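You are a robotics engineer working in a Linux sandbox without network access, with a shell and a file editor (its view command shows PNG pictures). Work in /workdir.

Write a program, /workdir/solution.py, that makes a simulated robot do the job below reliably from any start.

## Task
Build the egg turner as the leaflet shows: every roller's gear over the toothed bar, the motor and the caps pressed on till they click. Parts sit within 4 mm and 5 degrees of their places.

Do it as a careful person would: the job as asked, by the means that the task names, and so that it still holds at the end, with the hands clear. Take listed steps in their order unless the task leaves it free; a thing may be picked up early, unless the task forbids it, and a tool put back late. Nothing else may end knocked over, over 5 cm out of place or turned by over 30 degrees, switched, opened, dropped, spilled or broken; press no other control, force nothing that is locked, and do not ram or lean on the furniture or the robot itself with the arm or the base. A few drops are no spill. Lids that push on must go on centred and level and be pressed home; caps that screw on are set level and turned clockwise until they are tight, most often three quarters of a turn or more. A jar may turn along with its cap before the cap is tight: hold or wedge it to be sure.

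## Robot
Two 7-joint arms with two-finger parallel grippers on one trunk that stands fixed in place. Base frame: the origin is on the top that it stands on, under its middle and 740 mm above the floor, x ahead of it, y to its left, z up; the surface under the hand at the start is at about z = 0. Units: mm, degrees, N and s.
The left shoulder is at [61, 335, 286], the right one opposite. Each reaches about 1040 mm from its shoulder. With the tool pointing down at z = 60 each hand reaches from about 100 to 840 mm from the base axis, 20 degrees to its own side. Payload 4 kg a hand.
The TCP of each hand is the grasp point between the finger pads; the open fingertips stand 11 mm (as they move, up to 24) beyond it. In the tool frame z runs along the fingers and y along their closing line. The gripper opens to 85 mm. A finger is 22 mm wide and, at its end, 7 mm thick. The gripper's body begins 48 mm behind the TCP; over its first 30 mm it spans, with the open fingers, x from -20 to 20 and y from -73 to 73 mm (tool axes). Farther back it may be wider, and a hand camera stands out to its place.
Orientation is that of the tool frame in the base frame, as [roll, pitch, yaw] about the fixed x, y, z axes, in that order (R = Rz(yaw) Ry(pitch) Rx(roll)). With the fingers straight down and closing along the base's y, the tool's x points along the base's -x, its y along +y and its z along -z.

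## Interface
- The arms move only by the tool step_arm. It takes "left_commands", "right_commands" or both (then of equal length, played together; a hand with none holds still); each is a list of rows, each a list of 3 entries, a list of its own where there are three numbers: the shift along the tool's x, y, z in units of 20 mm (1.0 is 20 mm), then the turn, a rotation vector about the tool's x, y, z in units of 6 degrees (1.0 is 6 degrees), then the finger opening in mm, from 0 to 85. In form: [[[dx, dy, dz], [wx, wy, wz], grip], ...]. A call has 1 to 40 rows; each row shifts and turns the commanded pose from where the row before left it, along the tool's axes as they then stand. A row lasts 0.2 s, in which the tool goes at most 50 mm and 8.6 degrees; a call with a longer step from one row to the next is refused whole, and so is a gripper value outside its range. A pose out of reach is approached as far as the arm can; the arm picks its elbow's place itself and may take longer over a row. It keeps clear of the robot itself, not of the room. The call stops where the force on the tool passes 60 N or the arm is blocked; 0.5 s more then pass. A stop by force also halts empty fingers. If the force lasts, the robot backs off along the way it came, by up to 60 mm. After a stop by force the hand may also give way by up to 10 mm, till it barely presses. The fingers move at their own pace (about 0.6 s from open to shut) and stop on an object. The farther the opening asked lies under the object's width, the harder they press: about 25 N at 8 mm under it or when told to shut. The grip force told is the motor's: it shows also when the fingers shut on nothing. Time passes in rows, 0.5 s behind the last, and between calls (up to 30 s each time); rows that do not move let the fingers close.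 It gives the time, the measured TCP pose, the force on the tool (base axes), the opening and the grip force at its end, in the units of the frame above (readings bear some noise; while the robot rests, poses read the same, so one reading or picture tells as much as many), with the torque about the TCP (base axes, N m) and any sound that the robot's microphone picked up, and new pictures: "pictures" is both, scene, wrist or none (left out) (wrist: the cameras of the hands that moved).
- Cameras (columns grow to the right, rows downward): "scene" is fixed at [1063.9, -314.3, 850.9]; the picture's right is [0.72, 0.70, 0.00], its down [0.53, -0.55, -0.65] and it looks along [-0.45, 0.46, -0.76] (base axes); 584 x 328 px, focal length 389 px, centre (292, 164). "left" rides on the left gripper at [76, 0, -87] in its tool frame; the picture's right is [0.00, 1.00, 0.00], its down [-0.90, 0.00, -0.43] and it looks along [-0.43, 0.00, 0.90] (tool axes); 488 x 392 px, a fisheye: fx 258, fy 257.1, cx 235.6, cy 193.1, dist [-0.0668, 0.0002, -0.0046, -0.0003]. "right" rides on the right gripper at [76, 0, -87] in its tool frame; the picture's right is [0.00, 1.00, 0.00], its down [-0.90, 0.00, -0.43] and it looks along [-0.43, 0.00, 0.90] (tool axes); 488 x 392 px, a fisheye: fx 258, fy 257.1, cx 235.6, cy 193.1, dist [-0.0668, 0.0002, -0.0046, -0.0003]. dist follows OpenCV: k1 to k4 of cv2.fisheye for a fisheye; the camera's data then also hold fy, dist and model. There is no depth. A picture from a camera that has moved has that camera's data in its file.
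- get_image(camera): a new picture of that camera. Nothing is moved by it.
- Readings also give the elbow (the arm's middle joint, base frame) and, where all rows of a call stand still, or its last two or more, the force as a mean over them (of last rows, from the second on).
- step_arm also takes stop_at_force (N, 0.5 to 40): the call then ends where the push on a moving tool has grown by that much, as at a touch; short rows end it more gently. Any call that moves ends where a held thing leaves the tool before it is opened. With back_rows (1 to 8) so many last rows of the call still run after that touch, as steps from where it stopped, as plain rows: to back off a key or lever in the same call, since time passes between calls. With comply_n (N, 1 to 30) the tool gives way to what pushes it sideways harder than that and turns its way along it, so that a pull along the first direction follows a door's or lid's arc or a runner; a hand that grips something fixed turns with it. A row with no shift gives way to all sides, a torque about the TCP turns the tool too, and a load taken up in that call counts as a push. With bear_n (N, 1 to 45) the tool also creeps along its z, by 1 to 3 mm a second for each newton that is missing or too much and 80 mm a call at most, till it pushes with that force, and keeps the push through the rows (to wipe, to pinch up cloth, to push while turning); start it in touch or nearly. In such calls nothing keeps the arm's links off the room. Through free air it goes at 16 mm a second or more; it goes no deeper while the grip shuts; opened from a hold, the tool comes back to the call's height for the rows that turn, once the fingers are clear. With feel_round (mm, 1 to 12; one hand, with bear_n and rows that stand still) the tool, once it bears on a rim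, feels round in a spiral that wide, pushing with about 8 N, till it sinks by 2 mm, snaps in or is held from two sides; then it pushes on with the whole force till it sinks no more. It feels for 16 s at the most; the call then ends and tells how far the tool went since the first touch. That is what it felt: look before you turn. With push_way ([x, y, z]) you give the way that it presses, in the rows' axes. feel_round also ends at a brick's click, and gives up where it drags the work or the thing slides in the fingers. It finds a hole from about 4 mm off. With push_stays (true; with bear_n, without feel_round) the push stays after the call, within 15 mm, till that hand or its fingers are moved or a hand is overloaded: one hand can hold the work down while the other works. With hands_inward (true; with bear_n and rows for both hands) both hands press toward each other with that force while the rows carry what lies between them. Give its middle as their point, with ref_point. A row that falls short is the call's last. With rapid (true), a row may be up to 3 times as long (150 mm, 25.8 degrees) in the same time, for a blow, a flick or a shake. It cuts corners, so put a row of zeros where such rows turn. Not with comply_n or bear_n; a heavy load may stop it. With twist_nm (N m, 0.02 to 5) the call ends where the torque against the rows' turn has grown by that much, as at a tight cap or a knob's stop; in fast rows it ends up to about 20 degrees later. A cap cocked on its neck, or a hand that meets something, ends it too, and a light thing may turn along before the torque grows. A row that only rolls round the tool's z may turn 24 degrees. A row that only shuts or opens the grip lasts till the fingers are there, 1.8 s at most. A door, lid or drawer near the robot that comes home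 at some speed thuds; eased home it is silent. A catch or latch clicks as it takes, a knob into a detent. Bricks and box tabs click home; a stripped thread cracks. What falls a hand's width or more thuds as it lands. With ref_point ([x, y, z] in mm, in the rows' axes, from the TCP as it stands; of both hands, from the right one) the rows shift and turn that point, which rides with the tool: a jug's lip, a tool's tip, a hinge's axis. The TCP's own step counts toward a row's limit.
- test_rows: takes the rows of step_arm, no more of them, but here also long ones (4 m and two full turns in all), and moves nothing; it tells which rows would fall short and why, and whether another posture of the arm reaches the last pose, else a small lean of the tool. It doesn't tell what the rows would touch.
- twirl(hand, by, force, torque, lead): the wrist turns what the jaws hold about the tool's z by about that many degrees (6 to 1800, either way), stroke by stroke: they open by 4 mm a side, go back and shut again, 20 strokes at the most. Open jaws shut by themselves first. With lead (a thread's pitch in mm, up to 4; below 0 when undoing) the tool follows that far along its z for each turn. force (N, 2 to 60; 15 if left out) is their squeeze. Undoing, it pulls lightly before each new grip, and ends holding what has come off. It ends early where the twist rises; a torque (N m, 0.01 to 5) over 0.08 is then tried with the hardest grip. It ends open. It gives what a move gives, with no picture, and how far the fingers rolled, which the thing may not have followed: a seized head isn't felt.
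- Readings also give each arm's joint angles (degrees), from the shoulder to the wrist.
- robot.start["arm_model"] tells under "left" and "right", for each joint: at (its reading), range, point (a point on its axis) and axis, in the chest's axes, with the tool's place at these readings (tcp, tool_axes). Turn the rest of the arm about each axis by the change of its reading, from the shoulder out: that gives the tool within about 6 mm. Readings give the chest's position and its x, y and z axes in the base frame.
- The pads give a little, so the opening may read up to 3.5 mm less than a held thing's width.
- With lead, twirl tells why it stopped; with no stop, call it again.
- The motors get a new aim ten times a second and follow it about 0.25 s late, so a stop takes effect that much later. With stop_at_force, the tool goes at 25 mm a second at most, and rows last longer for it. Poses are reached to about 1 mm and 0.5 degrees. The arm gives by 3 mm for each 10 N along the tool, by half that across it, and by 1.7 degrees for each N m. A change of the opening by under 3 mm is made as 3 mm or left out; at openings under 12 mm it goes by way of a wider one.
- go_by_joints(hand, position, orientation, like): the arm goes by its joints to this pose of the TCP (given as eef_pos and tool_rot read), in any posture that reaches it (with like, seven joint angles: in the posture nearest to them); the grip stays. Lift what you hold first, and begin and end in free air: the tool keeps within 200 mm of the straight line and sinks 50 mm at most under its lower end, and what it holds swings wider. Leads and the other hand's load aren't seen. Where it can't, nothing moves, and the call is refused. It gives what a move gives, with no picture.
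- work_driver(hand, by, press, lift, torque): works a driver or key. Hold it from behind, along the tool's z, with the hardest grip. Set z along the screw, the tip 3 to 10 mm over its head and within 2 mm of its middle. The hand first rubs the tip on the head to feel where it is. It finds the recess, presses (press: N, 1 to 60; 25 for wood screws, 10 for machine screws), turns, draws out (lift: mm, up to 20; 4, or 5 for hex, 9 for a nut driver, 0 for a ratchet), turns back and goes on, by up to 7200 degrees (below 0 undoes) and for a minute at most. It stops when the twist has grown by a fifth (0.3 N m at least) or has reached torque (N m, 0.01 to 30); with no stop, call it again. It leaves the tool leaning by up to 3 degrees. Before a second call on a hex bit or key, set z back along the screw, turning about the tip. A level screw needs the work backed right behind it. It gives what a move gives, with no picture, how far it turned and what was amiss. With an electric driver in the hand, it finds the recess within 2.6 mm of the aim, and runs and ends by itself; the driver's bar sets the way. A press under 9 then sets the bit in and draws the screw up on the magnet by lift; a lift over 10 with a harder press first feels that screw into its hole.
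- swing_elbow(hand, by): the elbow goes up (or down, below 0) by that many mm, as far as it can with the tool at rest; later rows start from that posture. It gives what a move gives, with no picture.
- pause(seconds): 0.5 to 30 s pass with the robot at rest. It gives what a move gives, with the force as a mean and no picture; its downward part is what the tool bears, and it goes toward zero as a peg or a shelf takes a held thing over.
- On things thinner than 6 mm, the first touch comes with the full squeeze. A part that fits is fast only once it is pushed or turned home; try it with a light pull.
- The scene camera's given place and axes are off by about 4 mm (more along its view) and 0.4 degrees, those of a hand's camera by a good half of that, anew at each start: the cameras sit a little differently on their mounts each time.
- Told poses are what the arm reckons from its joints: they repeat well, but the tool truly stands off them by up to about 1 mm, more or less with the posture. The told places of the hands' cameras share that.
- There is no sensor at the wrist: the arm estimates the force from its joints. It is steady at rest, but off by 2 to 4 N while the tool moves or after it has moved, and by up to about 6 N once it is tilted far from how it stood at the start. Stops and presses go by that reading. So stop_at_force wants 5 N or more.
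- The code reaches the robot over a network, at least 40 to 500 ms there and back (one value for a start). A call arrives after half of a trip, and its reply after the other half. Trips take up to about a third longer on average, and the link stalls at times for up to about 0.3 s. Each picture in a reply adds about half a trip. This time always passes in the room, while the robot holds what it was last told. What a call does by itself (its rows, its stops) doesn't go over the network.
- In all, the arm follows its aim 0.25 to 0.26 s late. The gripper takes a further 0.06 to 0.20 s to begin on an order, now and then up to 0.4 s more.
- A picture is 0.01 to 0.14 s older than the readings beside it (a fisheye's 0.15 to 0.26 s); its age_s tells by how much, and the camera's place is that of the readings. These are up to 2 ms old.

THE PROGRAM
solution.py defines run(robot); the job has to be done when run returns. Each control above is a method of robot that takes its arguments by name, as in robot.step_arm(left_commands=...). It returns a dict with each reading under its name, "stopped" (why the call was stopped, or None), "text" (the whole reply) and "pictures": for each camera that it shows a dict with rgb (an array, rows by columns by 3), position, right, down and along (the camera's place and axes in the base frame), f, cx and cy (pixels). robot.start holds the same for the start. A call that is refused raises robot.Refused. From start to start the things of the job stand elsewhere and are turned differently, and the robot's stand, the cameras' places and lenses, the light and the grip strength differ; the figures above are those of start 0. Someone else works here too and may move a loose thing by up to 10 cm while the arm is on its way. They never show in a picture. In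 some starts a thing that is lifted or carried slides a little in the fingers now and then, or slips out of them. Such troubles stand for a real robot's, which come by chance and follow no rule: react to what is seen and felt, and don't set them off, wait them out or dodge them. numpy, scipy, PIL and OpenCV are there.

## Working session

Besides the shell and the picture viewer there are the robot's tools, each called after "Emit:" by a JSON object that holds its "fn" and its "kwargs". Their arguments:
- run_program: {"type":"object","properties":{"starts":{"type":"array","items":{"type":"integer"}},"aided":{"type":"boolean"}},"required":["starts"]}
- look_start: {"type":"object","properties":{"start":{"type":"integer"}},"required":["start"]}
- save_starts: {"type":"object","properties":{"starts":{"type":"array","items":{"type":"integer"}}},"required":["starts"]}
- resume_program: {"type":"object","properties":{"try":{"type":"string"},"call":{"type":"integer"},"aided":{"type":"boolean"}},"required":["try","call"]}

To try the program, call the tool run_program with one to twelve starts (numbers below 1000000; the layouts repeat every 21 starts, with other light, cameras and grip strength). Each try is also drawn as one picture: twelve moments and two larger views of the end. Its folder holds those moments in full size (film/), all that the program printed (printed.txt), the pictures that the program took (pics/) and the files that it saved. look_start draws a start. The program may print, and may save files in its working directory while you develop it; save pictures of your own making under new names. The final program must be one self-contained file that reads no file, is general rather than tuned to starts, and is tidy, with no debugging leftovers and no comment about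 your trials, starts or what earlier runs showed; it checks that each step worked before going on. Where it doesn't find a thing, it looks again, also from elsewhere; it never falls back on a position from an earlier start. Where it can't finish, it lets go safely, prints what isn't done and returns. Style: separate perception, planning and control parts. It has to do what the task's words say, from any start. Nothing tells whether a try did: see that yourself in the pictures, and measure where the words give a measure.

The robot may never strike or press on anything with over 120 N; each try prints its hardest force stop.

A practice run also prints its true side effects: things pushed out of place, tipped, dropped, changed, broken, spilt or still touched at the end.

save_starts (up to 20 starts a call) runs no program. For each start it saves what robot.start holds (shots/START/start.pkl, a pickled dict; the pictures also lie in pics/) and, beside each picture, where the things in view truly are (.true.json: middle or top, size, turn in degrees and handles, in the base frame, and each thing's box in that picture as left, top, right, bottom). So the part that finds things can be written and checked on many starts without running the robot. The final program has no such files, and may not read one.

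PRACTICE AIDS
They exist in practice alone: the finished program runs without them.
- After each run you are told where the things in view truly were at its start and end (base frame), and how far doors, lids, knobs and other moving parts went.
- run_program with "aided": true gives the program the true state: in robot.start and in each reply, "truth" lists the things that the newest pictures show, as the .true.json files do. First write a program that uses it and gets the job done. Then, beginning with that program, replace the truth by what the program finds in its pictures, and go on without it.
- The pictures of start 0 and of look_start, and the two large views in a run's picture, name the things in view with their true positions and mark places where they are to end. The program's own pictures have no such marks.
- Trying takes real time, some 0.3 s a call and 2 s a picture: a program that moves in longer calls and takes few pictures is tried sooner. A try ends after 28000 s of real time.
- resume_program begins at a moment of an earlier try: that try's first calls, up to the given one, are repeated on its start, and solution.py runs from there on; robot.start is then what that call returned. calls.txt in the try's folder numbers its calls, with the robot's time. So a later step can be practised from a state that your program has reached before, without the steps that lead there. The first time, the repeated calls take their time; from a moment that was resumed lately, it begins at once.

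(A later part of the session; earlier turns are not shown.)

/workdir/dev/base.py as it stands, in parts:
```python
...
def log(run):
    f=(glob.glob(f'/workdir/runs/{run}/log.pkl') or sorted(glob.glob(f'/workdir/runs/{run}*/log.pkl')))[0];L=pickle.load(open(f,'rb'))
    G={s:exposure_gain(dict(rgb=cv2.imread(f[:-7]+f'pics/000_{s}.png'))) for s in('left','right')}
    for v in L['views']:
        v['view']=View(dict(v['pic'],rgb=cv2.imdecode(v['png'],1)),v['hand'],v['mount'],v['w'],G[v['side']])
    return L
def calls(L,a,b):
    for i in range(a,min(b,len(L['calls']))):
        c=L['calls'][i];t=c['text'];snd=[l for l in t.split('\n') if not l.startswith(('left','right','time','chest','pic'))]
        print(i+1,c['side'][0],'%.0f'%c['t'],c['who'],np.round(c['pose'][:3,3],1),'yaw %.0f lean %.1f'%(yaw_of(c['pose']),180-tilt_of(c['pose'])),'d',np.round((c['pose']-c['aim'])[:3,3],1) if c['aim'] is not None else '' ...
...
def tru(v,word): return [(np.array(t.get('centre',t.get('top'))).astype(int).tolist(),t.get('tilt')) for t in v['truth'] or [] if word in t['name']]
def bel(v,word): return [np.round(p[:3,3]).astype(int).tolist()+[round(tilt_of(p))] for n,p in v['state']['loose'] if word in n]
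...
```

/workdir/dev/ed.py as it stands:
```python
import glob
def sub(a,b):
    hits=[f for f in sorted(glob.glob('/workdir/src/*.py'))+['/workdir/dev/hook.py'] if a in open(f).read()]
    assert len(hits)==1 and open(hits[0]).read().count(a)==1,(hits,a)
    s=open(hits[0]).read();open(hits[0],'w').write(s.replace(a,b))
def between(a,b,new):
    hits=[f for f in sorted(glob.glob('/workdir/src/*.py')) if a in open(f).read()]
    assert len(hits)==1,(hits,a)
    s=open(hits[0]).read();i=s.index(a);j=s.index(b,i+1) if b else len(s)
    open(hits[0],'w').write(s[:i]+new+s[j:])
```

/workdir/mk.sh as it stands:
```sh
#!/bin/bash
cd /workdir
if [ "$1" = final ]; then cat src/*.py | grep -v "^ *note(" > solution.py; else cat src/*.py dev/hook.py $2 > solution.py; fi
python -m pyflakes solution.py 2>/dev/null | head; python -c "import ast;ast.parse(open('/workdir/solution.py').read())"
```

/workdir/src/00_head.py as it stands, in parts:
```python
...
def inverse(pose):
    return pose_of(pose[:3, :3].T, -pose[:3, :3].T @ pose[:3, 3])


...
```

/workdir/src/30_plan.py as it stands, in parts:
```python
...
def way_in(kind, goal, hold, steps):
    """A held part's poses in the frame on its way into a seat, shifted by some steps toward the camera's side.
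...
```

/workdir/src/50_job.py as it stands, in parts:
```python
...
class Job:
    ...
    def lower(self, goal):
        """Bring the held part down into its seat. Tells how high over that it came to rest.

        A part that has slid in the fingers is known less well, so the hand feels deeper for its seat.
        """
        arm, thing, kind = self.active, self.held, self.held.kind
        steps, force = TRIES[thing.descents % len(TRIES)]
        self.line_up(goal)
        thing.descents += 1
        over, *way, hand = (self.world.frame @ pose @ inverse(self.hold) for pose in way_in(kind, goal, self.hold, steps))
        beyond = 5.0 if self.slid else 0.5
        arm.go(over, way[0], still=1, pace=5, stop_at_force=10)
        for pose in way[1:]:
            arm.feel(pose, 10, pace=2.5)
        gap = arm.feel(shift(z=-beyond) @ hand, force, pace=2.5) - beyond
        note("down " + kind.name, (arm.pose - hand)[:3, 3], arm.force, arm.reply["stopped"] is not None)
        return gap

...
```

```bash
cd /workdir/dev; cat > e.py <<'EOF'
from ed import *
sub('''        over, *way, hand = (self.world.frame @ pose @ inverse(self.hold) for pose in way_in(kind, goal, self.hold, steps))
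''','''        way = way_in(kind, goal, self.hold, steps)
        over, *way, hand = (self.world.frame @ pose @ inverse(self.hold) for pose in way)
''')
EOF
python e.py; cd ..; ./mk.sh dev; awk 'length>120{print FILENAME": "FNR": "length}' src/*.py; cat src/10_shapes.py | sed -n 100,226p; cat dev/base.py | head -80
```

```text
    return lathe([(radius, foot), (radius, top - 2), (radius - 1.2, top)], (x, y, 0), sides=12)


def frame_shape():
    solids = [box((-130, 190), (-90, 90), (0, FLOOR)), box((-130, -122), (44, 74), (0, 18)),
              box((-120, 184.5), (58.5, 61.5), (1, 7)), box((130, 184.5), (74, 77), (1, 7)),
              pin(MOTOR_X, 0, 1, 10, 5)]
    for side in (-1, 1):
        long_wall, end_wall = (74 * side, 90 * side), (122 * side, 130 * side)
        solids += [box((-130, 130), long_wall, (0, 20.3)), box(end_wall, (-54, 44), (0, 43)),
                   box((141.5, 168.5), (27 * side, 29 * side), (1, 7))]
        solids += merlons((-130, 130), NOTCHES, 6.6, long_wall, WALL_TOP, 3)
        solids += [piece[:, (1, 0, 2)] for piece in merlons((-54, 44), SLOTS, 5, end_wall, 53, 2)]
    return Shape(solids + [pin(x, y, 20, PIN_TOP) for x, y in PINS])


def wooden_rests():
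    """The racks on the board that carries the kit; the board's top is at z = 0."""
    rests = [box((-157, 157), (y - 5, y + 5), (-1, 18)) for y in (-394, -234)]
    for side in (-1, 1):
        rests += [box((76 * side, 84 * side), (177, 330), (-1, 10)),
                  box((76 * side, 84 * side), (336, 416), (-1, 12)),
                  box((110 + 18 * side, 110 + 26 * side), (106, 136), (-1, 8))]
    return rests


def bar_layers():
    """The toothed bar with the tower at its end, and the tower's top, which is lit differently."""
    rack, tower = box((-138.5, 138.5), (-5.5, 5.5), (0, 7)), box((114.5, 138.5), (-5.5, 5.5), (1, 30))
    top, bar_pin = box((114.5, 138.5), (-5.5, 5.5), (29.9, 30)), pin(BAR_PIN_X, 0, 30, 43)
    return (Shape([rack, tower], [bar_pin]), "red"), (Shape([top], [bar_pin], 1.0, ends_only=True), "any")


def motor_layers():
    """The motor's rounded lid, its brass shaft and the two dark screws in the lid."""
    def level(inset, z):
        return box((inset - 20, 20 - inset), (inset - 25, 25 - inset), [z])

    lid = np.vstack([level(0.6, MOTOR_TOP - 2.2), level(2.2, MOTOR_TOP - 0.6), level(4.5, MOTOR_TOP)])
    body = np.vstack([level(0, 0), level(0, MOTOR_TOP - 4.5), level(0.7, MOTOR_TOP - 2.2)])
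    shaft = pin(0, 0, MOTOR_TOP, 43.3)
    screws = [lathe([(2.2, 0), (2.2, 0.2)], at, sides=12) for at in SCREWS]
    return ((Shape([lid], [body, shaft]), "any"), (Shape([shaft], spacing=1), "yellow"),
            (Shape(screws, [shaft]), "dark"))


def fingertip(opening):
    """How far the fingertips stand beyond the TCP: they swing on links as they close."""
    link = 57.15
    return 11 + np.sqrt(link ** 2 - (opening / 2 - 5) ** 2) - np.sqrt(link ** 2 - 37.6 ** 2)


@functools.cache
def gripper_shape(opening):
    """The hand in its tool frame, at an opening in whole millimetres."""
    tip, inner = fingertip(opening), opening / 2
    solids = [box((-20, 20), (-45, 45), (-80, -51)), lathe([(46, -230), (46, -85), (36, -70)], sides=12)]
    for side in (-1, 1):
        solids += [box((-11, 11), (side * inner, side * (inner + 7.5)), (tip - 37, tip)),
                   box((-8, 8), (side * inner, side * (inner + 13.5)), (tip - 44, tip - 5)),
                   np.vstack([box((-14, 14), (side * inner, side * (inner + 15)), [tip - 37]),
                              box((-14, 14), [side * (inner + 32)], [tip - 45]),
                              box((-20, 20), (side * 5, side * 70), (-84, -68))])]
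    return Shape(solids + [box((50, 100), (-22, 22), (-130, -98))], spacing=5)


@dataclasses.dataclass(frozen=True, eq=False)
class Kind:
    """What is known of one sort of thing."""
    name: str
    layers: tuple               # (shape, colour) pairs; the first shape is the whole thing
    height: float = 0.0         # of its origin over the board, where the kit offers it
    hues: tuple = None
    contrast: float = 15.0      # the least step in its colour that counts as an edge
    tolerance: float = 0.8      # how many pixels an edge may lie off its outline
    reversible: bool = False    # whether half a turn about the upright leaves it the same
    topples: bool = False       # whether it is a strip that may come to lie on its side
    play: float = 3.0           # how far off its seat it may seem to be while it sits there

    @property
    def shape(self):
        return self.layers[0][0]

    @property
    def colour(self):
        return self.layers[0][1]

    @property
    def body(self):
        """The corners of the coloured solids that make up most of its length."""
        solids = self.shape.solids[:self.shape.coloured]
        return np.vstack([solid for solid in solids if np.ptp(solid[:, 0]) > self.shape.high[0]])

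    @property
    def middle(self):
        return (self.body.min(0) + self.body.max(0)) / 2


TABLE_SHAPE = Shape([box((0, 1200), (-1000, 1000), (-50, 0))], spacing=500)
RESTS = Shape(wooden_rests(), spacing=10)
BOARD = Kind("board", ((Shape([box((-160, 160), (-430, 430), (-BOARD_THICKNESS, 0))], spacing=8), "dark"),),
             reversible=True)
FRAME = Kind("frame", ((frame_shape(), "white"),))
BAR = Kind("toothed bar", bar_layers(), height=10, hues=(-20, 14), topples=True, play=4)
ROLLER = Kind("roller",
              ((Shape([lathe([(11, -72.5), (11, 62)], axis=0)],
                      [lathe([(12.3, 62), (12.3, 72.5)], axis=0),
                       lathe([(2.25, -88), (2.25, 88)], axis=0, sides=8)]), "yellow"),),
              height=17, hues=(38, 68), play=5)
KEEPER = Kind("keeper strip", ((Shape([box((-130, 130), (-8, 8), (-4, 4))], spacing=2), "blue"),),
              height=14, hues=(195, 245), contrast=10, reversible=True, topples=True, play=4.5)
DRIVE_ARM = Kind("drive arm", ((Shape([box((-43, 43), (-9, 9), (-4.3, 4.3))], spacing=1.5), "orange"),),
                 height=12.5, hues=(13, 36), contrast=7, tolerance=1.0, reversible=True, topples=True)
DIVIDER = Kind("lane divider",
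               ((Shape([box((-130, 130), (-2, 2), (-6.5, 14.5)), box((-120.5, 120.5), (-2, 2), (-14.5, 0))],
                       spacing=2), "green"),),
               height=14.5, hues=(85, 175), contrast=8, reversible=True, topples=True, play=4)
CAP = Kind("cap", ((Shape([lathe([(7.6, -7.5), (8.5, 4), (8.5, 6.5), (7.5, 7.5)], sides=32)], spacing=1.5),
                    "soot"),), height=7.5, contrast=6, reversible=True)
MOTOR = Kind("motor", motor_layers(), contrast=10, tolerance=1.2, reversible=True)
OPEN_PADS = Kind("finger pads",
                 ((Shape([box((-11.1, 8.4), (42.8 * side, 51.1 * side), (-25, 11)) for side in (-1, 1)],
                         [box(xs, (inner * side, 70 * side), zs) for side in (-1, 1)
                          for xs, inner, zs in (((-14, 14), 42, (-50, -16)), ((-8, 12), 46, (-30, 4)))],
                         spacing=1), "any"),), contrast=40)


import sys,glob,pickle,time,types
sys.path.insert(0,'/workdir/dev')
from geo import mosaic,save
for f in sorted(glob.glob('/workdir/src/*.py')): exec(compile(open(f).read(),f,'exec'))
np.set_printoptions(precision=2,suppress=True,linewidth=170)
M0=pose_of(np.array([[0,1,0],[-0.9028,0,-0.4301],[-0.4301,0,0.9028]]).T,[75.7,0,-87.25]);M0[:3,:3]=Rotation.from_matrix(M0[:3,:3]).as_matrix()
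STARTS=(0,1,2,3,4,5,8,10,13,14,18,19)
def data(st,run='009'):
    D=pickle.load(open(f'/workdir/runs/{run}_start{st}/shots.pkl','rb'))
    try: M=pickle.load(open('/workdir/dev/mounts.pkl','rb'))
    except Exception: M={}
    for s in D['shots']: s['view']=View(s['pic'],s['pose'],M.get((st,s['side']),M0),s['w'])
    return D
def P(T): return np.r_[T[:3,3],Rotation.from_matrix(T[:3,:3]).as_euler('xyz',degrees=True)]
def overlay(view,items,k=2,around=None,half=(60,45),scene=(),gamma=1.0):
    im=cv2.resize((255*(np.clip(view.rgb,0,255)/255)**gamma).astype(np.uint8),None,fx=k,fy=k,interpolation=cv2.INTER_CUBIC)
    for shape,pose in items:
        _,px,n=outline(view,shape,pose,scene)
        for p in px:
            q=(p+.5)*k-.5;cv2.circle(im,(int(q[0]*16),int(q[1]*16)),10,(255,0,255),-1,cv2.LINE_AA,4)
    if around is not None:
        u=view.project(np.array(around,float));x=int(np.clip(u[0]-half[0],0,488-2*half[0]));y=int(np.clip(u[1]-half[1],0,392-2*half[1]))
        im=im[y*k:(y+2*half[1])*k,x*k:(x+2*half[0])*k]
    return im
KN={k.name:k for k,_ in KIT}
def log(run):
    f=(glob.glob(f'/workdir/runs/{run}/log.pkl') or sorted(glob.glob(f'/workdir/runs/{run}*/log.pkl')))[0];L=pickle.load(open(f,'rb'))
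    G={s:exposure_gain(dict(rgb=cv2.imread(f[:-7]+f'pics/000_{s}.png'))) for s in('left','right')}
    for v in L['views']:
        v['view']=View(dict(v['pic'],rgb=cv2.imdecode(v['png'],1)),v['hand'],v['mount'],v['w'],G[v['side']])
    return L
def calls(L,a,b):
    for i in range(a,min(b,len(L['calls']))):
        c=L['calls'][i];t=c['text'];snd=[l for l in t.split('\n') if not l.startswith(('left','right','time','chest','pic'))]
        print(i+1,c['side'][0],'%.0f'%c['t'],c['who'],np.round(c['pose'][:3,3],1),'yaw %.0f lean %.1f'%(yaw_of(c['pose']),180-tilt_of(c['pose'])),'d',np.round((c['pose']-c['aim'])[:3,3],1) if c['aim'] is not None else '','w',c['w'],'F',c['f'],' '.join(snd)[:200])
def world_of(s):
    w=World();w.frame,w.board=s['frame'],s['board'];w.loose=[Thing(KN[n],p) for n,p in s['loose']];w.fitted=[Thing(KN[n],p) for n,p in s['fitted']];return w
def items(v):
    s=v['state'];out=[(KN[n].shape,p) for n,p in s['loose']]
    if s['frame'] is not None: out+=[(KN[n].shape,s['frame']@p) for n,p in s['fitted']]+[(FRAME.shape,s['frame'])]
    if s['held']: out.append((KN[s['held']].shape,v['hand']@s['hold']))
    return out
def sheet(L,idx,n=3,k=1,ov=False,gamma=0.8):
    ims=[overlay(L['views'][i]['view'],items(L['views'][i]) if ov else [],k=k,gamma=gamma,scene=items(L['views'][i]) if ov else ()) for i in idx]
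    save(mosaic(ims,n,labels=['%d %s'%(i,L['views'][i]['who'][0]) for i in idx]))
def tru(v,word): return [(np.array(t.get('centre',t.get('top'))).astype(int).tolist(),t.get('tilt')) for t in v['truth'] or [] if word in t['name']]
def bel(v,word): return [np.round(p[:3,3]).astype(int).tolist()+[round(tilt_of(p))] for n,p in v['state']['loose'] if word in n]
def news(L):
    "true places outside the frame that were never seen before"
    known={};out=[]
    for i,v in enumerate(L['views']):
        F=v['state']['frame']
        for t in v['truth'] or []:
            c=np.array(t.get('centre',t.get('top')),float);k=known.setdefault(t['name'],[])
            if all(np.linalg.norm(c-o)>5 for o in k):
                k.append(c)
                if i>11 and not (abs(apply(inverse(F),c)[:2]-(30,0))<(165,95)).all(): out.append((i,v['who'][0],t['name'],c.astype(int).tolist(),t.get('yaw'),t.get('tilt')))
    return out
def plot(series,xr,yr,size=(700,260),title=''):
    im=np.full((size[1],size[0],3),255,np.uint8)
    def px(x,y): return int((x-xr[0])/(xr[1]-xr[0])*(size[0]-1)),int((yr[1]-y)/(yr[1]-yr[0])*(size[1]-1))
    for y in range(int(yr[0]),int(yr[1])+1): cv2.line(im,px(xr[0],y),px(xr[1],y),(120,)*3 if y==0 else (225,)*3,1)
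    for (x,y,m),c in zip(series,((200,0,0),(0,140,0),(0,0,220),(0,0,0))):
        p=[px(a,b) for a,b in zip(x,y)];cv2.polylines(im,[np.array(p)],False,c,1,cv2.LINE_AA)
        for q,k in zip(p,m):
            if k: cv2.circle(im,q,3,c,-1)
    cv2.putText(im,title,(5,15),0,.5,(0,0,0));return im
```

Emit:
{"fn": "run_program", "kwargs": {"starts": [326,406,407,402,408,412], "aided": true}}

```text
start 326: the program ran to its end; ended at 785 s after 329 calls; force stops 0; side effects: none; picture: runs/026_start326/film.png
truly, at the start (base frame, mm): toothed bar middle [581.0, 380.0, 41.0], turned 180.0 degrees; egg roller middle [710.0, -135.0, 26.0], turned 180.0 degrees; egg roller middle [658.0, -135.0, 26.0], turned 180.0 degrees; egg roller middle [606.0, -135.0, 26.0], turned 180.0 degrees; egg roller middle [554.0, -135.0, 26.0], turned 180.0 degrees; egg roller middle [502.0, -135.0, 26.0], turned 180.0 degrees; egg roller middle [450.0, -135.0, 26.0], turned 180.0 degrees; keeper strip middle [580.0, 430.0, 23.0], turned 180.0 degrees; lane divider middle [580.0, 532.0, 24.0], turned 180.0 degrees; keeper strip middle [580.0, 482.0, 23.0], turned 180.0 degrees; lane divider middle [580.0, 578.0, 24.0], turned 180.0 degrees; drive arm middle [690.0, 300.0, 22.0], turned 90.0 degrees; push cap middle [658.0, -21.0, 17.0], turned -127.0 degrees; push cap middle [717.0, 158.0, 17.0], turned -126.0 degrees; push cap middle [712.0, 74.0, 17.0], turned 166.0 degrees; push cap middle [713.0, 334.0, 17.0], turned -65.0 degrees
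truly, at the end (base frame, mm): toothed bar middle [460.0, 175.0, 35.0], turned 91.0 degrees; egg roller middle [530.0, 60.0, 33.0], turned 90.0 degrees; egg roller middle [529.0, 97.0, 33.0], turned 91.0 degrees; egg roller middle [529.0, 133.0, 33.0], turned 91.0 degrees; egg roller middle [528.0, 241.0, 33.0], turned 91.0 degrees; egg roller middle [528.0, 205.0, 33.0], turned 91.0 degrees; egg roller middle [528.0, 168.0, 33.0], turned 90.0 degrees; keeper strip middle [446.0, 149.0, 47.0], turned 90.0 degrees; lane divider middle [508.0, 151.0, 61.0], turned 91.0 degrees; keeper strip middle [610.0, 150.0, 47.0], turned 91.0 degrees; lane divider middle [559.0, 152.0, 61.0], turned 91.0 degrees; drive arm middle [493.0, 305.0, 48.0], turned 91.0 degrees; push cap middle [448.0, 33.0, 59.0], turned -80.0 degrees; push cap middle [445.0, 267.0, 59.0], turned -112.0 degrees; push cap middle [612.0, 34.0, 59.0], turned -179.0 degrees; push cap middle [609.0, 268.0, 59.0], turned -9.0 degrees
 t748] pick left lane divider cost 0.0 [579. 578.  24.]
  held 0.92/1.00/116  [ 0.2 -0.  -0.   0.   0.   0. ]
  down lane divider [ 0.8 -0.2  0.4] [0.6 0.  0.8] False
  gap 0.4 1.00/1.00/116
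  check lane divider 0.97/0.87/355 [ 0.8  0.8 -0.8] [-0.4  0.8  0.5]
  review drive arm 0.73/0.87/186 [-0.4 -0.7  1.1] [-0.4 -0.7  1.7]
  review lane divider 0.93/0.74/528 [-0.2  0.4 -0.2] [-0.6  0.4  1.1]
  review lane divider 0.99/0.94/387 [ 1.1  0.9 -0.8] [ 0.2  0.8 -0.2]
The egg turner is built.
cpu 73

start 406: the program ran to its end; ended at 707 s after 294 calls; force stops 0; side effects: none; picture: runs/026_start406/film.png
truly, at the start (base frame, mm): toothed bar middle [580.0, 380.0, 41.0], turned -180.0 degrees; egg roller middle [711.0, -135.0, 26.0], turned -180.0 degrees; egg roller middle [659.0, -135.0, 26.0], turned -180.0 degrees; egg roller middle [607.0, -135.0, 26.0], turned -180.0 degrees; egg roller middle [555.0, -135.0, 26.0], turned -180.0 degrees; egg roller middle [503.0, -135.0, 26.0], turned -180.0 degrees; egg roller middle [451.0, -135.0, 26.0], turned -180.0 degrees; keeper strip middle [580.0, 430.0, 23.0], turned -180.0 degrees; lane divider middle [580.0, 532.0, 24.0], turned -180.0 degrees; keeper strip middle [580.0, 482.0, 23.0], turned -180.0 degrees; lane divider middle [580.0, 578.0, 24.0], turned -180.0 degrees; drive arm middle [690.0, 300.0, 22.0], turned 90.0 degrees; push cap middle [716.0, 171.0, 17.0], turned -7.0 degrees; push cap middle [733.0, 65.0, 17.0], turned -107.0 degrees; push cap middle [651.0, 9.0, 17.0], turned 14.0 degrees; push cap middle [600.0, -4.0, 17.0], turned -35.0 degrees
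truly, at the end (base frame, mm): toothed bar middle [463.0, 176.0, 35.0], turned 90.0 degrees; egg roller middle [531.0, 60.0, 33.0], turned 90.0 degrees; egg roller middle [530.0, 96.0, 33.0], turned 90.0 degrees; egg roller middle [531.0, 132.0, 33.0], turned 90.0 degrees; egg roller middle [531.0, 240.0, 33.0], turned 90.0 degrees; egg roller middle [531.0, 204.0, 33.0], turned 90.0 degrees; egg roller middle [532.0, 168.0, 33.0], turned 90.0 degrees; keeper strip middle [450.0, 149.0, 47.0], turned 90.0 degrees; lane divider middle [512.0, 151.0, 61.0], turned 90.0 degrees; keeper strip middle [613.0, 150.0, 47.0], turned 90.0 degrees; lane divider middle [561.0, 151.0, 61.0], turned 90.0 degrees; drive arm middle [497.0, 305.0, 48.0], turned 90.0 degrees; push cap middle [449.0, 267.0, 59.0], turned 9.0 degrees; push cap middle [613.0, 33.0, 59.0], turned -99.0 degrees; push cap middle [613.0, 267.0, 59.0], turned 44.0 degrees; push cap middle [449.0, 33.0, 59.0], turned 37.0 degrees
t671] pick left lane divider cost 0.0 [580. 579.  24.]
  held 0.98/1.00/114  [ 0.3  0.  -0.  -0.   0.  -0. ]
  down lane divider [-0.1 -0.4 -0.4] [ 1.6 -0.5  2. ] False
  gap -0.2 1.00/1.00/114
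  check lane divider 0.96/0.90/353 [-0.3  0.8  0.2] [-1.   0.8  1.9]
  review drive arm 0.88/0.97/187 [0.3 0.1 1.1] [ 0.3 -0.   1.3]
  review lane divider 0.98/1.00/506 [ 0.7 -0.6 -0.1] [ 0.4 -0.6  0.9]
  review lane divider 0.98/0.93/384 [ 0.   0.5 -0.1] [-0.5  0.5  0.7]
The egg turner is built.
cpu 67

start 407: the program ran to its end; ended at 758 s after 313 calls; force stops 0; side effects: none; picture: runs/026_start407/film.png
truly, at the start (base frame, mm): toothed bar middle [581.0, 380.0, 41.0], turned 180.0 degrees; egg roller middle [710.0, -135.0, 26.0], turned 180.0 degrees; egg roller middle [658.0, -135.0, 26.0], turned 180.0 degrees; egg roller middle [606.0, -135.0, 26.0], turned 180.0 degrees; egg roller middle [554.0, -135.0, 26.0], turned 180.0 degrees; egg roller middle [502.0, -135.0, 26.0], turned 180.0 degrees; egg roller middle [450.0, -135.0, 26.0], turned 180.0 degrees; keeper strip middle [580.0, 430.0, 23.0], turned 180.0 degrees; lane divider middle [580.0, 532.0, 24.0], turned 180.0 degrees; keeper strip middle [580.0, 482.0, 23.0], turned 180.0 degrees; lane divider middle [580.0, 578.0, 24.0], turned 180.0 degrees; drive arm middle [690.0, 300.0, 22.0], turned 90.0 degrees; push cap middle [717.0, 123.0, 17.0], turned 42.0 degrees; push cap middle [722.0, 349.0, 17.0], turned -42.0 degrees; push cap middle [748.0, 257.0, 8.0], turned -79.0 degrees; push cap middle [698.0, 174.0, 17.0], turned -9.0 degrees
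truly, at the end (base frame, mm): toothed bar middle [463.0, 176.0, 35.0], turned 90.0 degrees; egg roller middle [531.0, 60.0, 33.0], turned 90.0 degrees; egg roller middle [530.0, 97.0, 33.0], turned 90.0 degrees; egg roller middle [530.0, 132.0, 33.0], turned 90.0 degrees; egg roller middle [531.0, 240.0, 33.0], turned 90.0 degrees; egg roller middle [531.0, 205.0, 33.0], turned 90.0 degrees; egg roller middle [531.0, 168.0, 33.0], turned 90.0 degrees; keeper strip middle [448.0, 149.0, 47.0], turned 90.0 degrees; lane divider middle [511.0, 151.0, 61.0], turned 90.0 degrees; keeper strip middle [613.0, 149.0, 47.0], turned 90.0 degrees; lane divider middle [560.0, 151.0, 61.0], turned 90.0 degrees; drive arm middle [497.0, 305.0, 48.0], turned 90.0 degrees; push cap middle [449.0, 33.0, 59.0], turned 59.0 degrees; push cap middle [613.0, 267.0, 59.0], turned -42.0 degrees; push cap middle [613.0, 33.0, 59.0], turned -123.0 degrees; push cap middle [449.0, 267.0, 59.0], turned 8.0 degrees
24 t723] pick left lane divider cost 0.0 [580. 577.  23.]
  held 0.97/1.00/64  [-0.1  0.1 -0.1 -0.   0.1  0. ]
  down lane divider [-0.2 -0.2  0.3] [-0.3 -2.7  0.9] False
  gap 0.6 1.00/1.00/67
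  check lane divider 0.86/0.84/407 [-0.6  0.8 -1.2] [-0.8  0.8 -0. ]
  review drive arm 0.91/1.00/163 [ 0.8 -0.3  0.7] [ 0.8 -0.2  0.9]
  review lane divider 0.98/1.00/382 [0.6 0.6 0.3] [-0.4  0.6  0.1]
  review lane divider 0.99/0.94/530 [-0.8  0.  -0.1] [-0.6  0.   0.4]
The egg turner is built.
cpu 66

start 402: the program ran to its end; ended at 959 s after 326 calls; force stops 0; side effects: none; picture: runs/026_start402/film.png
truly, at the start (base frame, mm): toothed bar middle [630.0, 330.0, 41.0], turned -180.0 degrees; egg roller middle [761.0, -185.0, 26.0], turned -180.0 degrees; egg roller middle [709.0, -185.0, 26.0], turned -180.0 degrees; egg roller middle [657.0, -185.0, 26.0], turned -180.0 degrees; egg roller middle [605.0, -185.0, 26.0], turned -180.0 degrees; egg roller middle [553.0, -185.0, 26.0], turned -180.0 degrees; egg roller middle [501.0, -185.0, 26.0], turned -180.0 degrees; keeper strip middle [630.0, 380.0, 23.0], turned -180.0 degrees; lane divider middle [630.0, 482.0, 24.0], turned -180.0 degrees; keeper strip middle [630.0, 432.0, 23.0], turned -180.0 degrees; lane divider middle [630.0, 528.0, 24.0], turned -180.0 degrees; drive arm middle [740.0, 250.0, 22.0], turned 90.0 degrees; push cap middle [765.0, -63.0, 17.0], turned -17.0 degrees; push cap middle [780.0, 156.0, 17.0], turned 160.0 degrees; push cap middle [723.0, -20.0, 17.0], turned -63.0 degrees; push cap middle [759.0, 292.0, 17.0], turned -75.0 degrees
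truly, at the end (base frame, mm): toothed bar middle [514.0, 127.0, 35.0], turned 90.0 degrees; egg roller middle [581.0, 11.0, 33.0], turned 90.0 degrees; egg roller middle [582.0, 47.0, 33.0], turned 90.0 degrees; egg roller middle [582.0, 83.0, 33.0], turned 90.0 degrees; egg roller middle [581.0, 119.0, 33.0], turned 90.0 degrees; egg roller middle [581.0, 155.0, 33.0], turned 90.0 degrees; egg roller middle [582.0, 191.0, 33.0], turned 90.0 degrees; keeper strip middle [500.0, 101.0, 47.0], turned 90.0 degrees; lane divider middle [562.0, 102.0, 61.0], turned 90.0 degrees; keeper strip middle [664.0, 101.0, 47.0], turned 90.0 degrees; lane divider middle [612.0, 102.0, 61.0], turned 90.0 degrees; drive arm middle [548.0, 256.0, 48.0], turned 90.0 degrees; push cap middle [663.0, -16.0, 59.0], turned -32.0 degrees; push cap middle [500.0, 218.0, 59.0], turned 172.0 degrees; push cap middle [664.0, 218.0, 59.0], turned -30.0 degrees; push cap middle [499.0, -16.0, 59.0], turned -69.0 degrees
.4]
[c309 v127 t915] pick left lane divider cost 0.0 [631. 528.  23.]
  held 1.00/1.00/72  [-0.3 -0.1 -0.1  0.   0.1 -0.1]
  down lane divider [ 0.5 -0.5  0.4] [-1.5 -2.7  1.8] False
  gap 1.1 1.00/1.00/72
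  check lane divider 0.97/0.84/358 [0.  0.5 0.2] [0.8 0.5 0.8]
  review drive arm 0.94/0.97/180 [ 0.8 -0.3  0.5] [ 0.8 -0.5  0.3]
  review lane divider 0.92/0.80/541 [0.3 0.3 0. ] [-0.2  0.3  0.8]
  review lane divider 0.98/0.86/395 [0.  0.6 0.1] [0.6 0.6 0.3]
The egg turner is built.
cpu 80

start 408: the program ran to its end; ended at 761 s after 297 calls; force stops 0; side effects: none; picture: runs/026_start408/film.png
truly, at the start (base frame, mm): toothed bar middle [581.0, 380.0, 41.0], turned 180.0 degrees; egg roller middle [710.0, -135.0, 26.0], turned 180.0 degrees; egg roller middle [658.0, -135.0, 26.0], turned 180.0 degrees; egg roller middle [606.0, -135.0, 26.0], turned 180.0 degrees; egg roller middle [554.0, -135.0, 26.0], turned 180.0 degrees; egg roller middle [502.0, -135.0, 26.0], turned 180.0 degrees; egg roller middle [450.0, -135.0, 26.0], turned 180.0 degrees; keeper strip middle [580.0, 430.0, 23.0], turned 180.0 degrees; lane divider middle [580.0, 532.0, 24.0], turned 180.0 degrees; keeper strip middle [580.0, 482.0, 23.0], turned 180.0 degrees; lane divider middle [580.0, 578.0, 24.0], turned 180.0 degrees; drive arm middle [690.0, 300.0, 22.0], turned 90.0 degrees; push cap middle [717.0, 130.0, 17.0], turned 88.0 degrees; push cap middle [520.0, -24.0, 17.0], turned -176.0 degrees; push cap middle [713.0, 6.0, 17.0], turned -120.0 degrees; push cap middle [715.0, 68.0, 17.0], turned -7.0 degrees
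truly, at the end (base frame, mm): toothed bar middle [463.0, 177.0, 35.0], turned 90.0 degrees; egg roller middle [532.0, 61.0, 33.0], turned 90.0 degrees; egg roller middle [531.0, 97.0, 33.0], turned 90.0 degrees; egg roller middle [532.0, 133.0, 33.0], turned 90.0 degrees; egg roller middle [532.0, 241.0, 33.0], turned 90.0 degrees; egg roller middle [531.0, 205.0, 33.0], turned 90.0 degrees; egg roller middle [532.0, 169.0, 33.0], turned 90.0 degrees; keeper strip middle [450.0, 151.0, 47.0], turned 90.0 degrees; lane divider middle [511.0, 152.0, 61.0], turned 90.0 degrees; keeper strip middle [613.0, 151.0, 47.0], turned 90.0 degrees; lane divider middle [561.0, 152.0, 61.0], turned 90.0 degrees; drive arm middle [497.0, 305.0, 48.0], turned 90.0 degrees; push cap middle [449.0, 268.0, 59.0], turned 116.0 degrees; push cap middle [613.0, 268.0, 59.0], turned -114.0 degrees; push cap middle [449.0, 34.0, 59.0], turned -90.0 degrees; push cap middle [613.0, 34.0, 59.0], turned 10.0 degrees
 t725] pick left lane divider cost 0.0 [581. 577.  24.]
  held 0.96/1.00/107  [-0.6  0.  -0.1 -0.   0.2  0. ]
  down lane divider [ 0.  -0.5  0.4] [ 0.1 -0.9  2.3] False
  gap 1.3 1.00/1.00/107
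  check lane divider 0.95/0.84/354 [0.2 1.3 0.2] [-0.9  1.3  1.2]
  review drive arm 0.86/0.97/182 [ 0.1 -0.5 -0.1] [ 0.1 -0.2  1. ]
  review lane divider 0.78/0.71/524 [ 0.7  0.8 -0.2] [-0.5  0.8  0.2]
  review lane divider 0.99/1.00/396 [ 0.9  1.  -0.9] [ 0.   1.  -1.2]
The egg turner is built.
cpu 78

start 412: the program ran to its end; ended at 746 s after 302 calls; force stops 0; side effects: none; picture: runs/026_start412/film.png
truly, at the start (base frame, mm): toothed bar middle [580.0, 380.0, 41.0], turned -180.0 degrees; egg roller middle [711.0, -135.0, 26.0], turned -180.0 degrees; egg roller middle [659.0, -135.0, 26.0], turned -180.0 degrees; egg roller middle [607.0, -135.0, 26.0], turned -180.0 degrees; egg roller middle [555.0, -135.0, 26.0], turned -180.0 degrees; egg roller middle [503.0, -135.0, 26.0], turned -180.0 degrees; egg roller middle [451.0, -135.0, 26.0], turned -180.0 degrees; keeper strip middle [580.0, 430.0, 23.0], turned -180.0 degrees; lane divider middle [580.0, 532.0, 24.0], turned -180.0 degrees; keeper strip middle [580.0, 482.0, 23.0], turned -180.0 degrees; lane divider middle [580.0, 578.0, 24.0], turned -180.0 degrees; drive arm middle [690.0, 300.0, 22.0], turned 90.0 degrees; push cap middle [678.0, 98.0, 17.0], turned 88.0 degrees; push cap middle [635.0, -19.0, 17.0], turned -123.0 degrees; push cap middle [702.0, 332.0, 17.0], turned 160.0 degrees; push cap middle [649.0, 336.0, 17.0], turned -108.0 degrees
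truly, at the end (base frame, mm): toothed bar middle [463.0, 177.0, 35.0], turned 90.0 degrees; egg roller middle [530.0, 60.0, 33.0], turned 90.0 degrees; egg roller middle [532.0, 96.0, 33.0], turned 90.0 degrees; egg roller middle [532.0, 133.0, 33.0], turned 90.0 degrees; egg roller middle [530.0, 240.0, 33.0], turned 90.0 degrees; egg roller middle [531.0, 204.0, 33.0], turned 90.0 degrees; egg roller middle [532.0, 168.0, 33.0], turned 90.0 degrees; keeper strip middle [449.0, 149.0, 47.0], turned 90.0 degrees; lane divider middle [510.0, 151.0, 61.0], turned 90.0 degrees; keeper strip middle [613.0, 149.0, 47.0], turned 90.0 degrees; lane divider middle [561.0, 151.0, 61.0], turned 90.0 degrees; drive arm middle [497.0, 305.0, 48.0], turned 89.0 degrees; push cap middle [613.0, 33.0, 59.0], turned 105.0 degrees; push cap middle [449.0, 267.0, 59.0], turned -94.0 degrees; push cap middle [449.0, 33.0, 59.0], turned -141.0 degrees; push cap middle [613.0, 267.0, 59.0], turned 177.0 degrees
 t710] pick left lane divider cost 0.0 [579. 578.  24.]
  held 0.90/1.00/108  [ 0.   0.  -0.  -0.   0.1 -0. ]
  down lane divider [ 0.4 -0.1  0.6] [ 2.  -1.4  2.3] False
  gap 1.0 0.99/1.00/108
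  check lane divider 0.95/0.94/354 [-0.   0.9  0.5] [-0.9  0.9  1.3]
  review drive arm 0.56/0.71/187 [ 0.7 -0.3  2.1] [ 0.7 -0.4  1.6]
  review lane divider 0.91/0.83/531 [-0.5  0.5  0.4] [-0.6  0.5  1.1]
  review lane divider 0.99/1.00/390 [0.2 0.9 0.1] [ 0.2  0.9 -0.9]
The egg turner is built.
cpu 72
```

```bash
cd /workdir; for d in runs/026_*; do echo == $d; grep -B1 "^Trouble" $d/printed.txt | cut -c1-150; grep "down lane\|down roller" $d/printed.txt | awk '{printf "%s | ", $0} END{print ""}' | sed 's/  down //g; s/lane divider/D/g; s/roller/R/g' | cut -c1-420; done; cp -r src src_bak4
```

```text
== runs/026_start326
  gap 5.6 0.95/0.94/77
Trouble: the toothed bar didn't go down into its place.
--
  gap 4.7 0.95/0.94/78
Trouble: the toothed bar didn't go down into its place.
--
[c140 v69 t394] pick left keeper strip cost 0.0 [579. 430.  23.]
Trouble: the left arm didn't arrive: stopped in row 4 (left hand): the held thing left the tool; the commanded pose is now the measured one.
--
[c152 v72 t412] pick left keeper strip cost 0.0 [594. 426.  24.]
Trouble: the left arm didn't arrive: stopped in row 4 (left hand): the held thing left the tool; the commanded pose is now the measured one.
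R [0.  0.4 1.7] [-0.2  2.4  0.3] True | R [0.3 0.  0.9] [ 0.4 -0.1  1.4] True | R [-0.1  0.4 -0.1] [1.2 0.6 1.3] False | R [-0.3  0.6 -0.5] [-1.6  0.  -0.3] False | R [ 0.2 -0.1  0.1] [-1.6 -0.4  1.3] False | R [ 0.4 -0.2 -0.4] [-2.4 -0.6 -1.2] False | D [-0.1 -0.   0.7] [1.3 0.8 0.8] True | D [ 0.8 -0.2  0.4] [0.6 0.  0.8] False | 
== runs/026_start402
  down roller [ 0.7  0.  16.4] [-1.1 -0.3  1.6] True
Trouble: the roller didn't go down into its place.
--
[c245 v103 t753] pick left motor cost 1.2 [ 600. -173.   10.]
Trouble: the left arm didn't arrive: stopped in row 3 (left hand): the held thing left the tool; the commanded pose is now the measured one.
R [ 0.5 -0.4 -1. ] [-0.1 -0.8  1.9] False | R [ 0.7  0.  16.4] [-1.1 -0.3  1.6] True | R [0.3 0.2 0.3] [-0.6 -2.6 -0.4] False | R [-0.2  0.  -0.2] [0.9 1.1 2.2] False | R [ 0.2  0.4 -0.9] [-0.6  0.7  0.9] False | R [ 0.3  0.4 -0.7] [0.9 0.6 0.5] False | R [-0.   0.4 -0.5] [1.9 0.1 2.7] False | D [-0.2 -0.2  0.2] [-1.3 -1.8  0. ] False | D [ 0.5 -0.5  0.4] [-1.5 -2.7  1.8] False | 
== runs/026_start406
[c205 v93 t519] pick left cap cost 1.2 [734.  66.  17.]
Trouble: the cap has been moved.
R [ 0.9  0.1 -0.2] [0.1 1.  3.4] False | R [0.  0.1 0.1] [0.8 2.3 4.3] False | R [0.4 0.1 0.4] [0.3 0.7 5.8] False | R [ 0.1 -0.3 -0.6] [-2.   0.4  1.9] False | R [-0.1  0.3 -0. ] [-0.6  0.1  3.2] False | R [-0.4  0.3 -0.6] [-0.3 -1.1  2.3] False | D [ 0.9 -0.2  0.7] [-0.8  0.8  3.5] False | D [-0.1 -0.4 -0.4] [ 1.6 -0.5  2. ] False | 
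== runs/026_start407
R [ 0.7  0.2 -0.6] [-0.4  0.7  0.2] True | R [-0.1  0.4  0.5] [-0.1  0.3  1.2] False | R [0.3 0.  0.6] [ 0.1 -0.7  2. ] False | R [-0.9 -0.1  0.2] [0.4 0.3 3.5] False | R [-0.7  0.2  0.6] [-0.2 -0.5  3. ] False | R [-0.3  0.  -0.5] [ 0.9 -1.3  1.2] False | D [ 0.7 -0.2  0.9] [-2.6  0.1  2.9] False | D [-0.2 -0.2  0.3] [-0.3 -2.7  0.9] False | 
== runs/026_start408
R [ 0.3  0.  -0. ] [-0.6  3.   3.1] False | R [ 0.2  0.  -2.6] [-0.2  0.3  0.2] True | R [-0.1  0.1 -3.6] [ 1.7 -0.7  2.4] False | R [-0.3  0.4 -0.5] [-0.1  0.3  1. ] False | R [ 0.2  0.5 -0.2] [-0.1  0.1  1.2] False | R [ 0.4  0.1 -0.4] [1.4 0.6 1.1] False | D [ 0.4 -0.3  0.6] [ 1.  -1.1  2.5] False | D [ 0.  -0.5  0.4] [ 0.1 -0.9  2.3] False | 
== runs/026_start412
R [-0.2  0.1 -0.2] [1.6 2.2 1.3] True | R [ 0.2  0.3 -1.8] [0.6 0.6 1.5] True | R [ 0.1  0.  -4.3] [ 0.8 -0.9  1.2] False | R [ 0.5  0.1 -0.2] [0.6 2.4 0.8] False | R [ 1.2 -0.  -0.2] [ 0.4 -0.1  2.5] False | R [-0.  -0.4 -0.5] [0.8 1.  0.6] False | D [-0.2 -0.  -0.2] [ 1.2 -0.1  2. ] False | D [ 0.4 -0.1  0.6] [ 2.  -1.4  2.3] False | 
```

```bash
cd /workdir; sed -n 1,24p runs/026_start326/printed.txt | cut -c1-160; grep -B3 -A8 "has been moved" runs/026_start406/printed.txt | cut -c1-160; cd dev; cat > t.py <<'EOF'
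from base import *
L=log('026_start406')
for i in range(90,99):
    v=L['views'][i];print(i,v['who'],tru(v,'cap'),bel(v,'cap'))
L=log('026_start326')
calls(L,18,42)
EOF
python t.py | cut -c1-260
```

```text
[c19 v14 t109] pick left toothed bar cost 0.0 [582. 380.  20.]
  held 0.98/0.97/121  [-0.8 -0.1 -0.3 -0.  -0.  -0.1]
  down toothed bar [ 0.4 -0.5  0.4] [1.9 0.7 5. ] False
  gap 5.6 0.95/0.94/77
Trouble: the toothed bar didn't go down into its place.
[c28 v17 t130] recover 
  held 0.97/0.95/121  [-0.7 -0.1 -0.3 -0.  -0.  -0. ]
  down toothed bar [ 0.2 -0.2  0.9] [2.2 0.1 5.2] False
  gap 4.7 0.95/0.94/78
Trouble: the toothed bar didn't go down into its place.
[c34 v19 t140] recover 
  held 0.92/0.95/121  [-0.7 -0.1 -0.3  0.   0.  -0. ]
  down toothed bar [-0.5 -0.7  1.2] [1.  0.8 5.1] False
  gap 3.9 0.92/0.91/77
  check toothed bar 0.98/0.94/145 [-0.4 -0.2 -0.6] [-0.5 -0.2 -0.3]
[c46 v25 t173] pick left roller cost 0.0 [ 554. -132.   29.]
  held 0.83/1.00/99  [-0.2 -0.  -1.2 -0.   0.9 -0. ]
  down roller [0.  0.4 1.7] [-0.2  2.4  0.3] True
  gap 2.6 0.84/0.94/100
  check roller 0.95/1.00/238 [ 0.3 -0.4  0.5] [ 0.3 -0.1  0.9]
[c61 v32 t210] pick left roller cost 0.0 [ 502. -134.   27.]
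  held 0.74/1.00/100  [ 0.5 -0.  -0.8 -0.   0.4 -0. ]
  down roller [0.3 0.  0.9] [ 0.4 -0.1  1.4] True
  gap 1.1 1.00/1.00/100
  down cap [-0.1 -0.1  1.1] [0.2 1.6 6.7] False
  pressed 1 -0.0 [0.7 1.1 4.3]
[c205 v93 t519] pick left cap cost 1.2 [734.  66.  17.]
Trouble: the cap has been moved.
[c206 v94 t523] recover 
[c212 v98 t540] pick left cap cost 0.0 [667. 130.  17.]
  held 1.00/1.00/25  [ 0.5 -0.1 -0.1 -0.  -0.  -0. ]
  down cap [-0.1  0.1  1.4] [0.1 1.9 5.3] False
  pressed 1 0.3 [0.2 1.2 6.4]
[c228 v102 t571] pick left motor cost 0.0 [686. 221.   9.]
  held 0.60/0.69/124  [ 0.4  0.1 -0.1 -0.1 -0.2  0. ]
  down motor [ 0.2 -0.1  5.2] [-0.6  1.   2. ] True
90 ['line_up', 'lower', 'insert'] [([448, 267, 59], 0), ([733, 65, 17], 0), ([612, 267, 59], 0), ([448, 34, 85], 0)] [[734, 66, 16, 0]]
91 ['examine', 'choose', 'advance'] [([448, 267, 59], 0), ([733, 65, 17], 0), ([612, 267, 59], 0), ([448, 33, 59], 0)] [[734, 66, 16, 0]]
92 ['examine', 'choose', 'advance'] [([448, 267, 59], 0), ([733, 65, 17], 0), ([612, 267, 59], 0), ([448, 33, 59], 0)] [[734, 66, 16, 0]]
93 ['pick', 'g', 'advance'] [([448, 267, 59], 0), ([666, 129, 17], 0), ([612, 267, 59], 0), ([448, 33, 59], 0)] [[734, 66, 17, 0]]
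94 ['examine', 'choose', 'advance'] [([448, 267, 59], 0), ([666, 129, 17], 0), ([612, 267, 59], 0), ([448, 33, 59], 0)] [[734, 66, 17, 0]]
95 ['examine', 'choose', 'advance'] [([448, 267, 59], 0), ([666, 129, 17], 0), ([612, 267, 59], 0), ([448, 33, 59], 0)] [[734, 66, 17, 0]]
96 ['examine', 'choose', 'advance'] [([448, 267, 59], 0), ([666, 129, 17], 0), ([612, 267, 59], 0), ([448, 33, 59], 0)] [[667, 130, 16, 0]]
97 ['examine', 'choose', 'advance'] [([448, 267, 59], 0), ([666, 129, 17], 0), ([612, 267, 59], 0), ([448, 33, 59], 0)] [[667, 130, 16, 0]]
98 ['pick', 'g', 'advance'] [([448, 267, 59], 0), ([666, 129, 17], 0), ([612, 267, 59], 0), ([448, 33, 59], 0)] [[667, 130, 17, 0]]
19 l 109 go<travel [561.5 324.3 144.2] yaw 0 lean 0.2 d [ 0.2 -0.4  0.3] w 85.2 F [0.5 2.5 0.5] 
20 l 112 go<travel [455.8 379.3  96.1] yaw 0 lean 0.2 d [ 0.3 -0.3  0.4] w 26.0 F [0.4 1.9 0.3] 
21 l 113 pick<g [455.1 380.   92.5] yaw -0 lean 0.2 d [ 0.3  0.1 -0.1] w 26.0 F [0.4 1.2 0.1] 
22 l 116 feel<grip [455.1 379.2  57.4] yaw -0 lean 0.2 d [ 0.3 -0.7  0.2] w 26.0 F [ 3.3 -0.6  0.2] 
23 l 117 grip<pick [455.1 379.3  57.4] yaw -0 lean 0.1 d [0.  0.1 0. ] w 11.2 F [ 3.2 -0.3  0.4] 
24 l 118 go<pick [455.1 378.8  78. ] yaw -0 lean 0.2 d [ 0.  -0.5  0.6] w 11.2 F [-0.8 -0.1 -0.4] 
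25 l 123 go<travel [462.4 301.5 116.8] yaw -90 lean 0.1 d [-0.2 -0.1  0.2] w 10.8 F [ 1.   1.8 -0.3] 
26 l 126 go<lower [460.3 302.2  62.4] yaw -90 lean 0.4 d [0.2 0.1 1. ] w 10.8 F [ 1.4  0.8 -0.5] 
27 l 128 feel<lower [460.5 301.6  51.8] yaw -90 lean 1.2 d [ 0.4 -0.5  0.9] w 10.8 F [1.9 0.7 5. ] 
28 l 130 go<look [460.4 301.5  51.8] yaw -90 lean 1.1 d [-0.1 -0.1  0. ] w 10.8 F [2.  0.6 4.8] 
29 l 131 recover<g [459.8 301.5  66.9] yaw -90 lean 0.8 d [-0.6  0.   0.1] w 10.8 F [0.2 2.5 0.4] 
30 l 132 recover<g [459.4 301.2 140.1] yaw -90 lean 0.9 d [-0.4 -0.3  0.1] w 10.8 F [ 1.   0.3 -0.6] 
31 l 134 go<travel [460.4 301.5 116.9] yaw -90 lean 0.1 d [-0.2 -0.6  0.5] w 10.8 F [0.  1.3 0.1] 
32 l 137 go<lower [459.5 302.9  60.6] yaw -90 lean 0.3 d [ 0.5 -0.1 -0.4] w 10.8 F [ 2.   1.5 -0.4] 
33 l 139 feel<lower [459.2 302.8  51.9] yaw -90 lean 0.9 d [ 0.2 -0.2  1.4] w 10.8 F [2.2 0.1 5.2] 
34 l 140 go<look [459.1 302.8  51.9] yaw -90 lean 0.9 d [-0.1  0.   0. ] w 10.8 F [2.3 0.2 5.1] 
35 l 142 recover<g [458.4 302.8  66.3] yaw -90 lean 0.7 d [-0.7  0.  -0.6] w 10.8 F [ 3.   1.3 -1.3] 
36 l 143 recover<g [457.4 302.3 140.1] yaw -90 lean 0.7 d [-1.  -0.5  0.1] w 11.2 F [0.7 0.  0. ] 
37 l 145 go<travel [458.8 301.7 115.5] yaw -90 lean 0.2 d [-0.7 -0.5 -0.5] w 10.8 F [1.2 0.6 1. ] 
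38 l 148 go<lower [457.8 300.3  61. ] yaw -89 lean 0.1 d [ 0.1 -0.8  0.2] w 10.8 F [ 2.   1.5 -1.1] 
39 l 150 feel<lower [457.2 300.4  52. ] yaw -89 lean 0.6 d [-0.5 -0.7  1.7] w 10.8 F [1.  0.8 5.1] 
40 l 152 go<look [457.3 300.4  52. ] yaw -89 lean 0.5 d [0.1 0.  0. ] w 10.8 F [1.1 0.6 5. ] 
41 l 153 let_go<insert [457.1 300.4  51.9] yaw -89 lean 0.5 d [-0.2  0.  -0.1] w 18.9 F [1.3 0.7 0.1] 
42 l 155 let_go<insert [456.9 300.3  77. ] yaw -89 lean 0.5 d [-0.2 -0.1  0.1] w 18.9 F [ 1.5  0.6 -1.6] 
```

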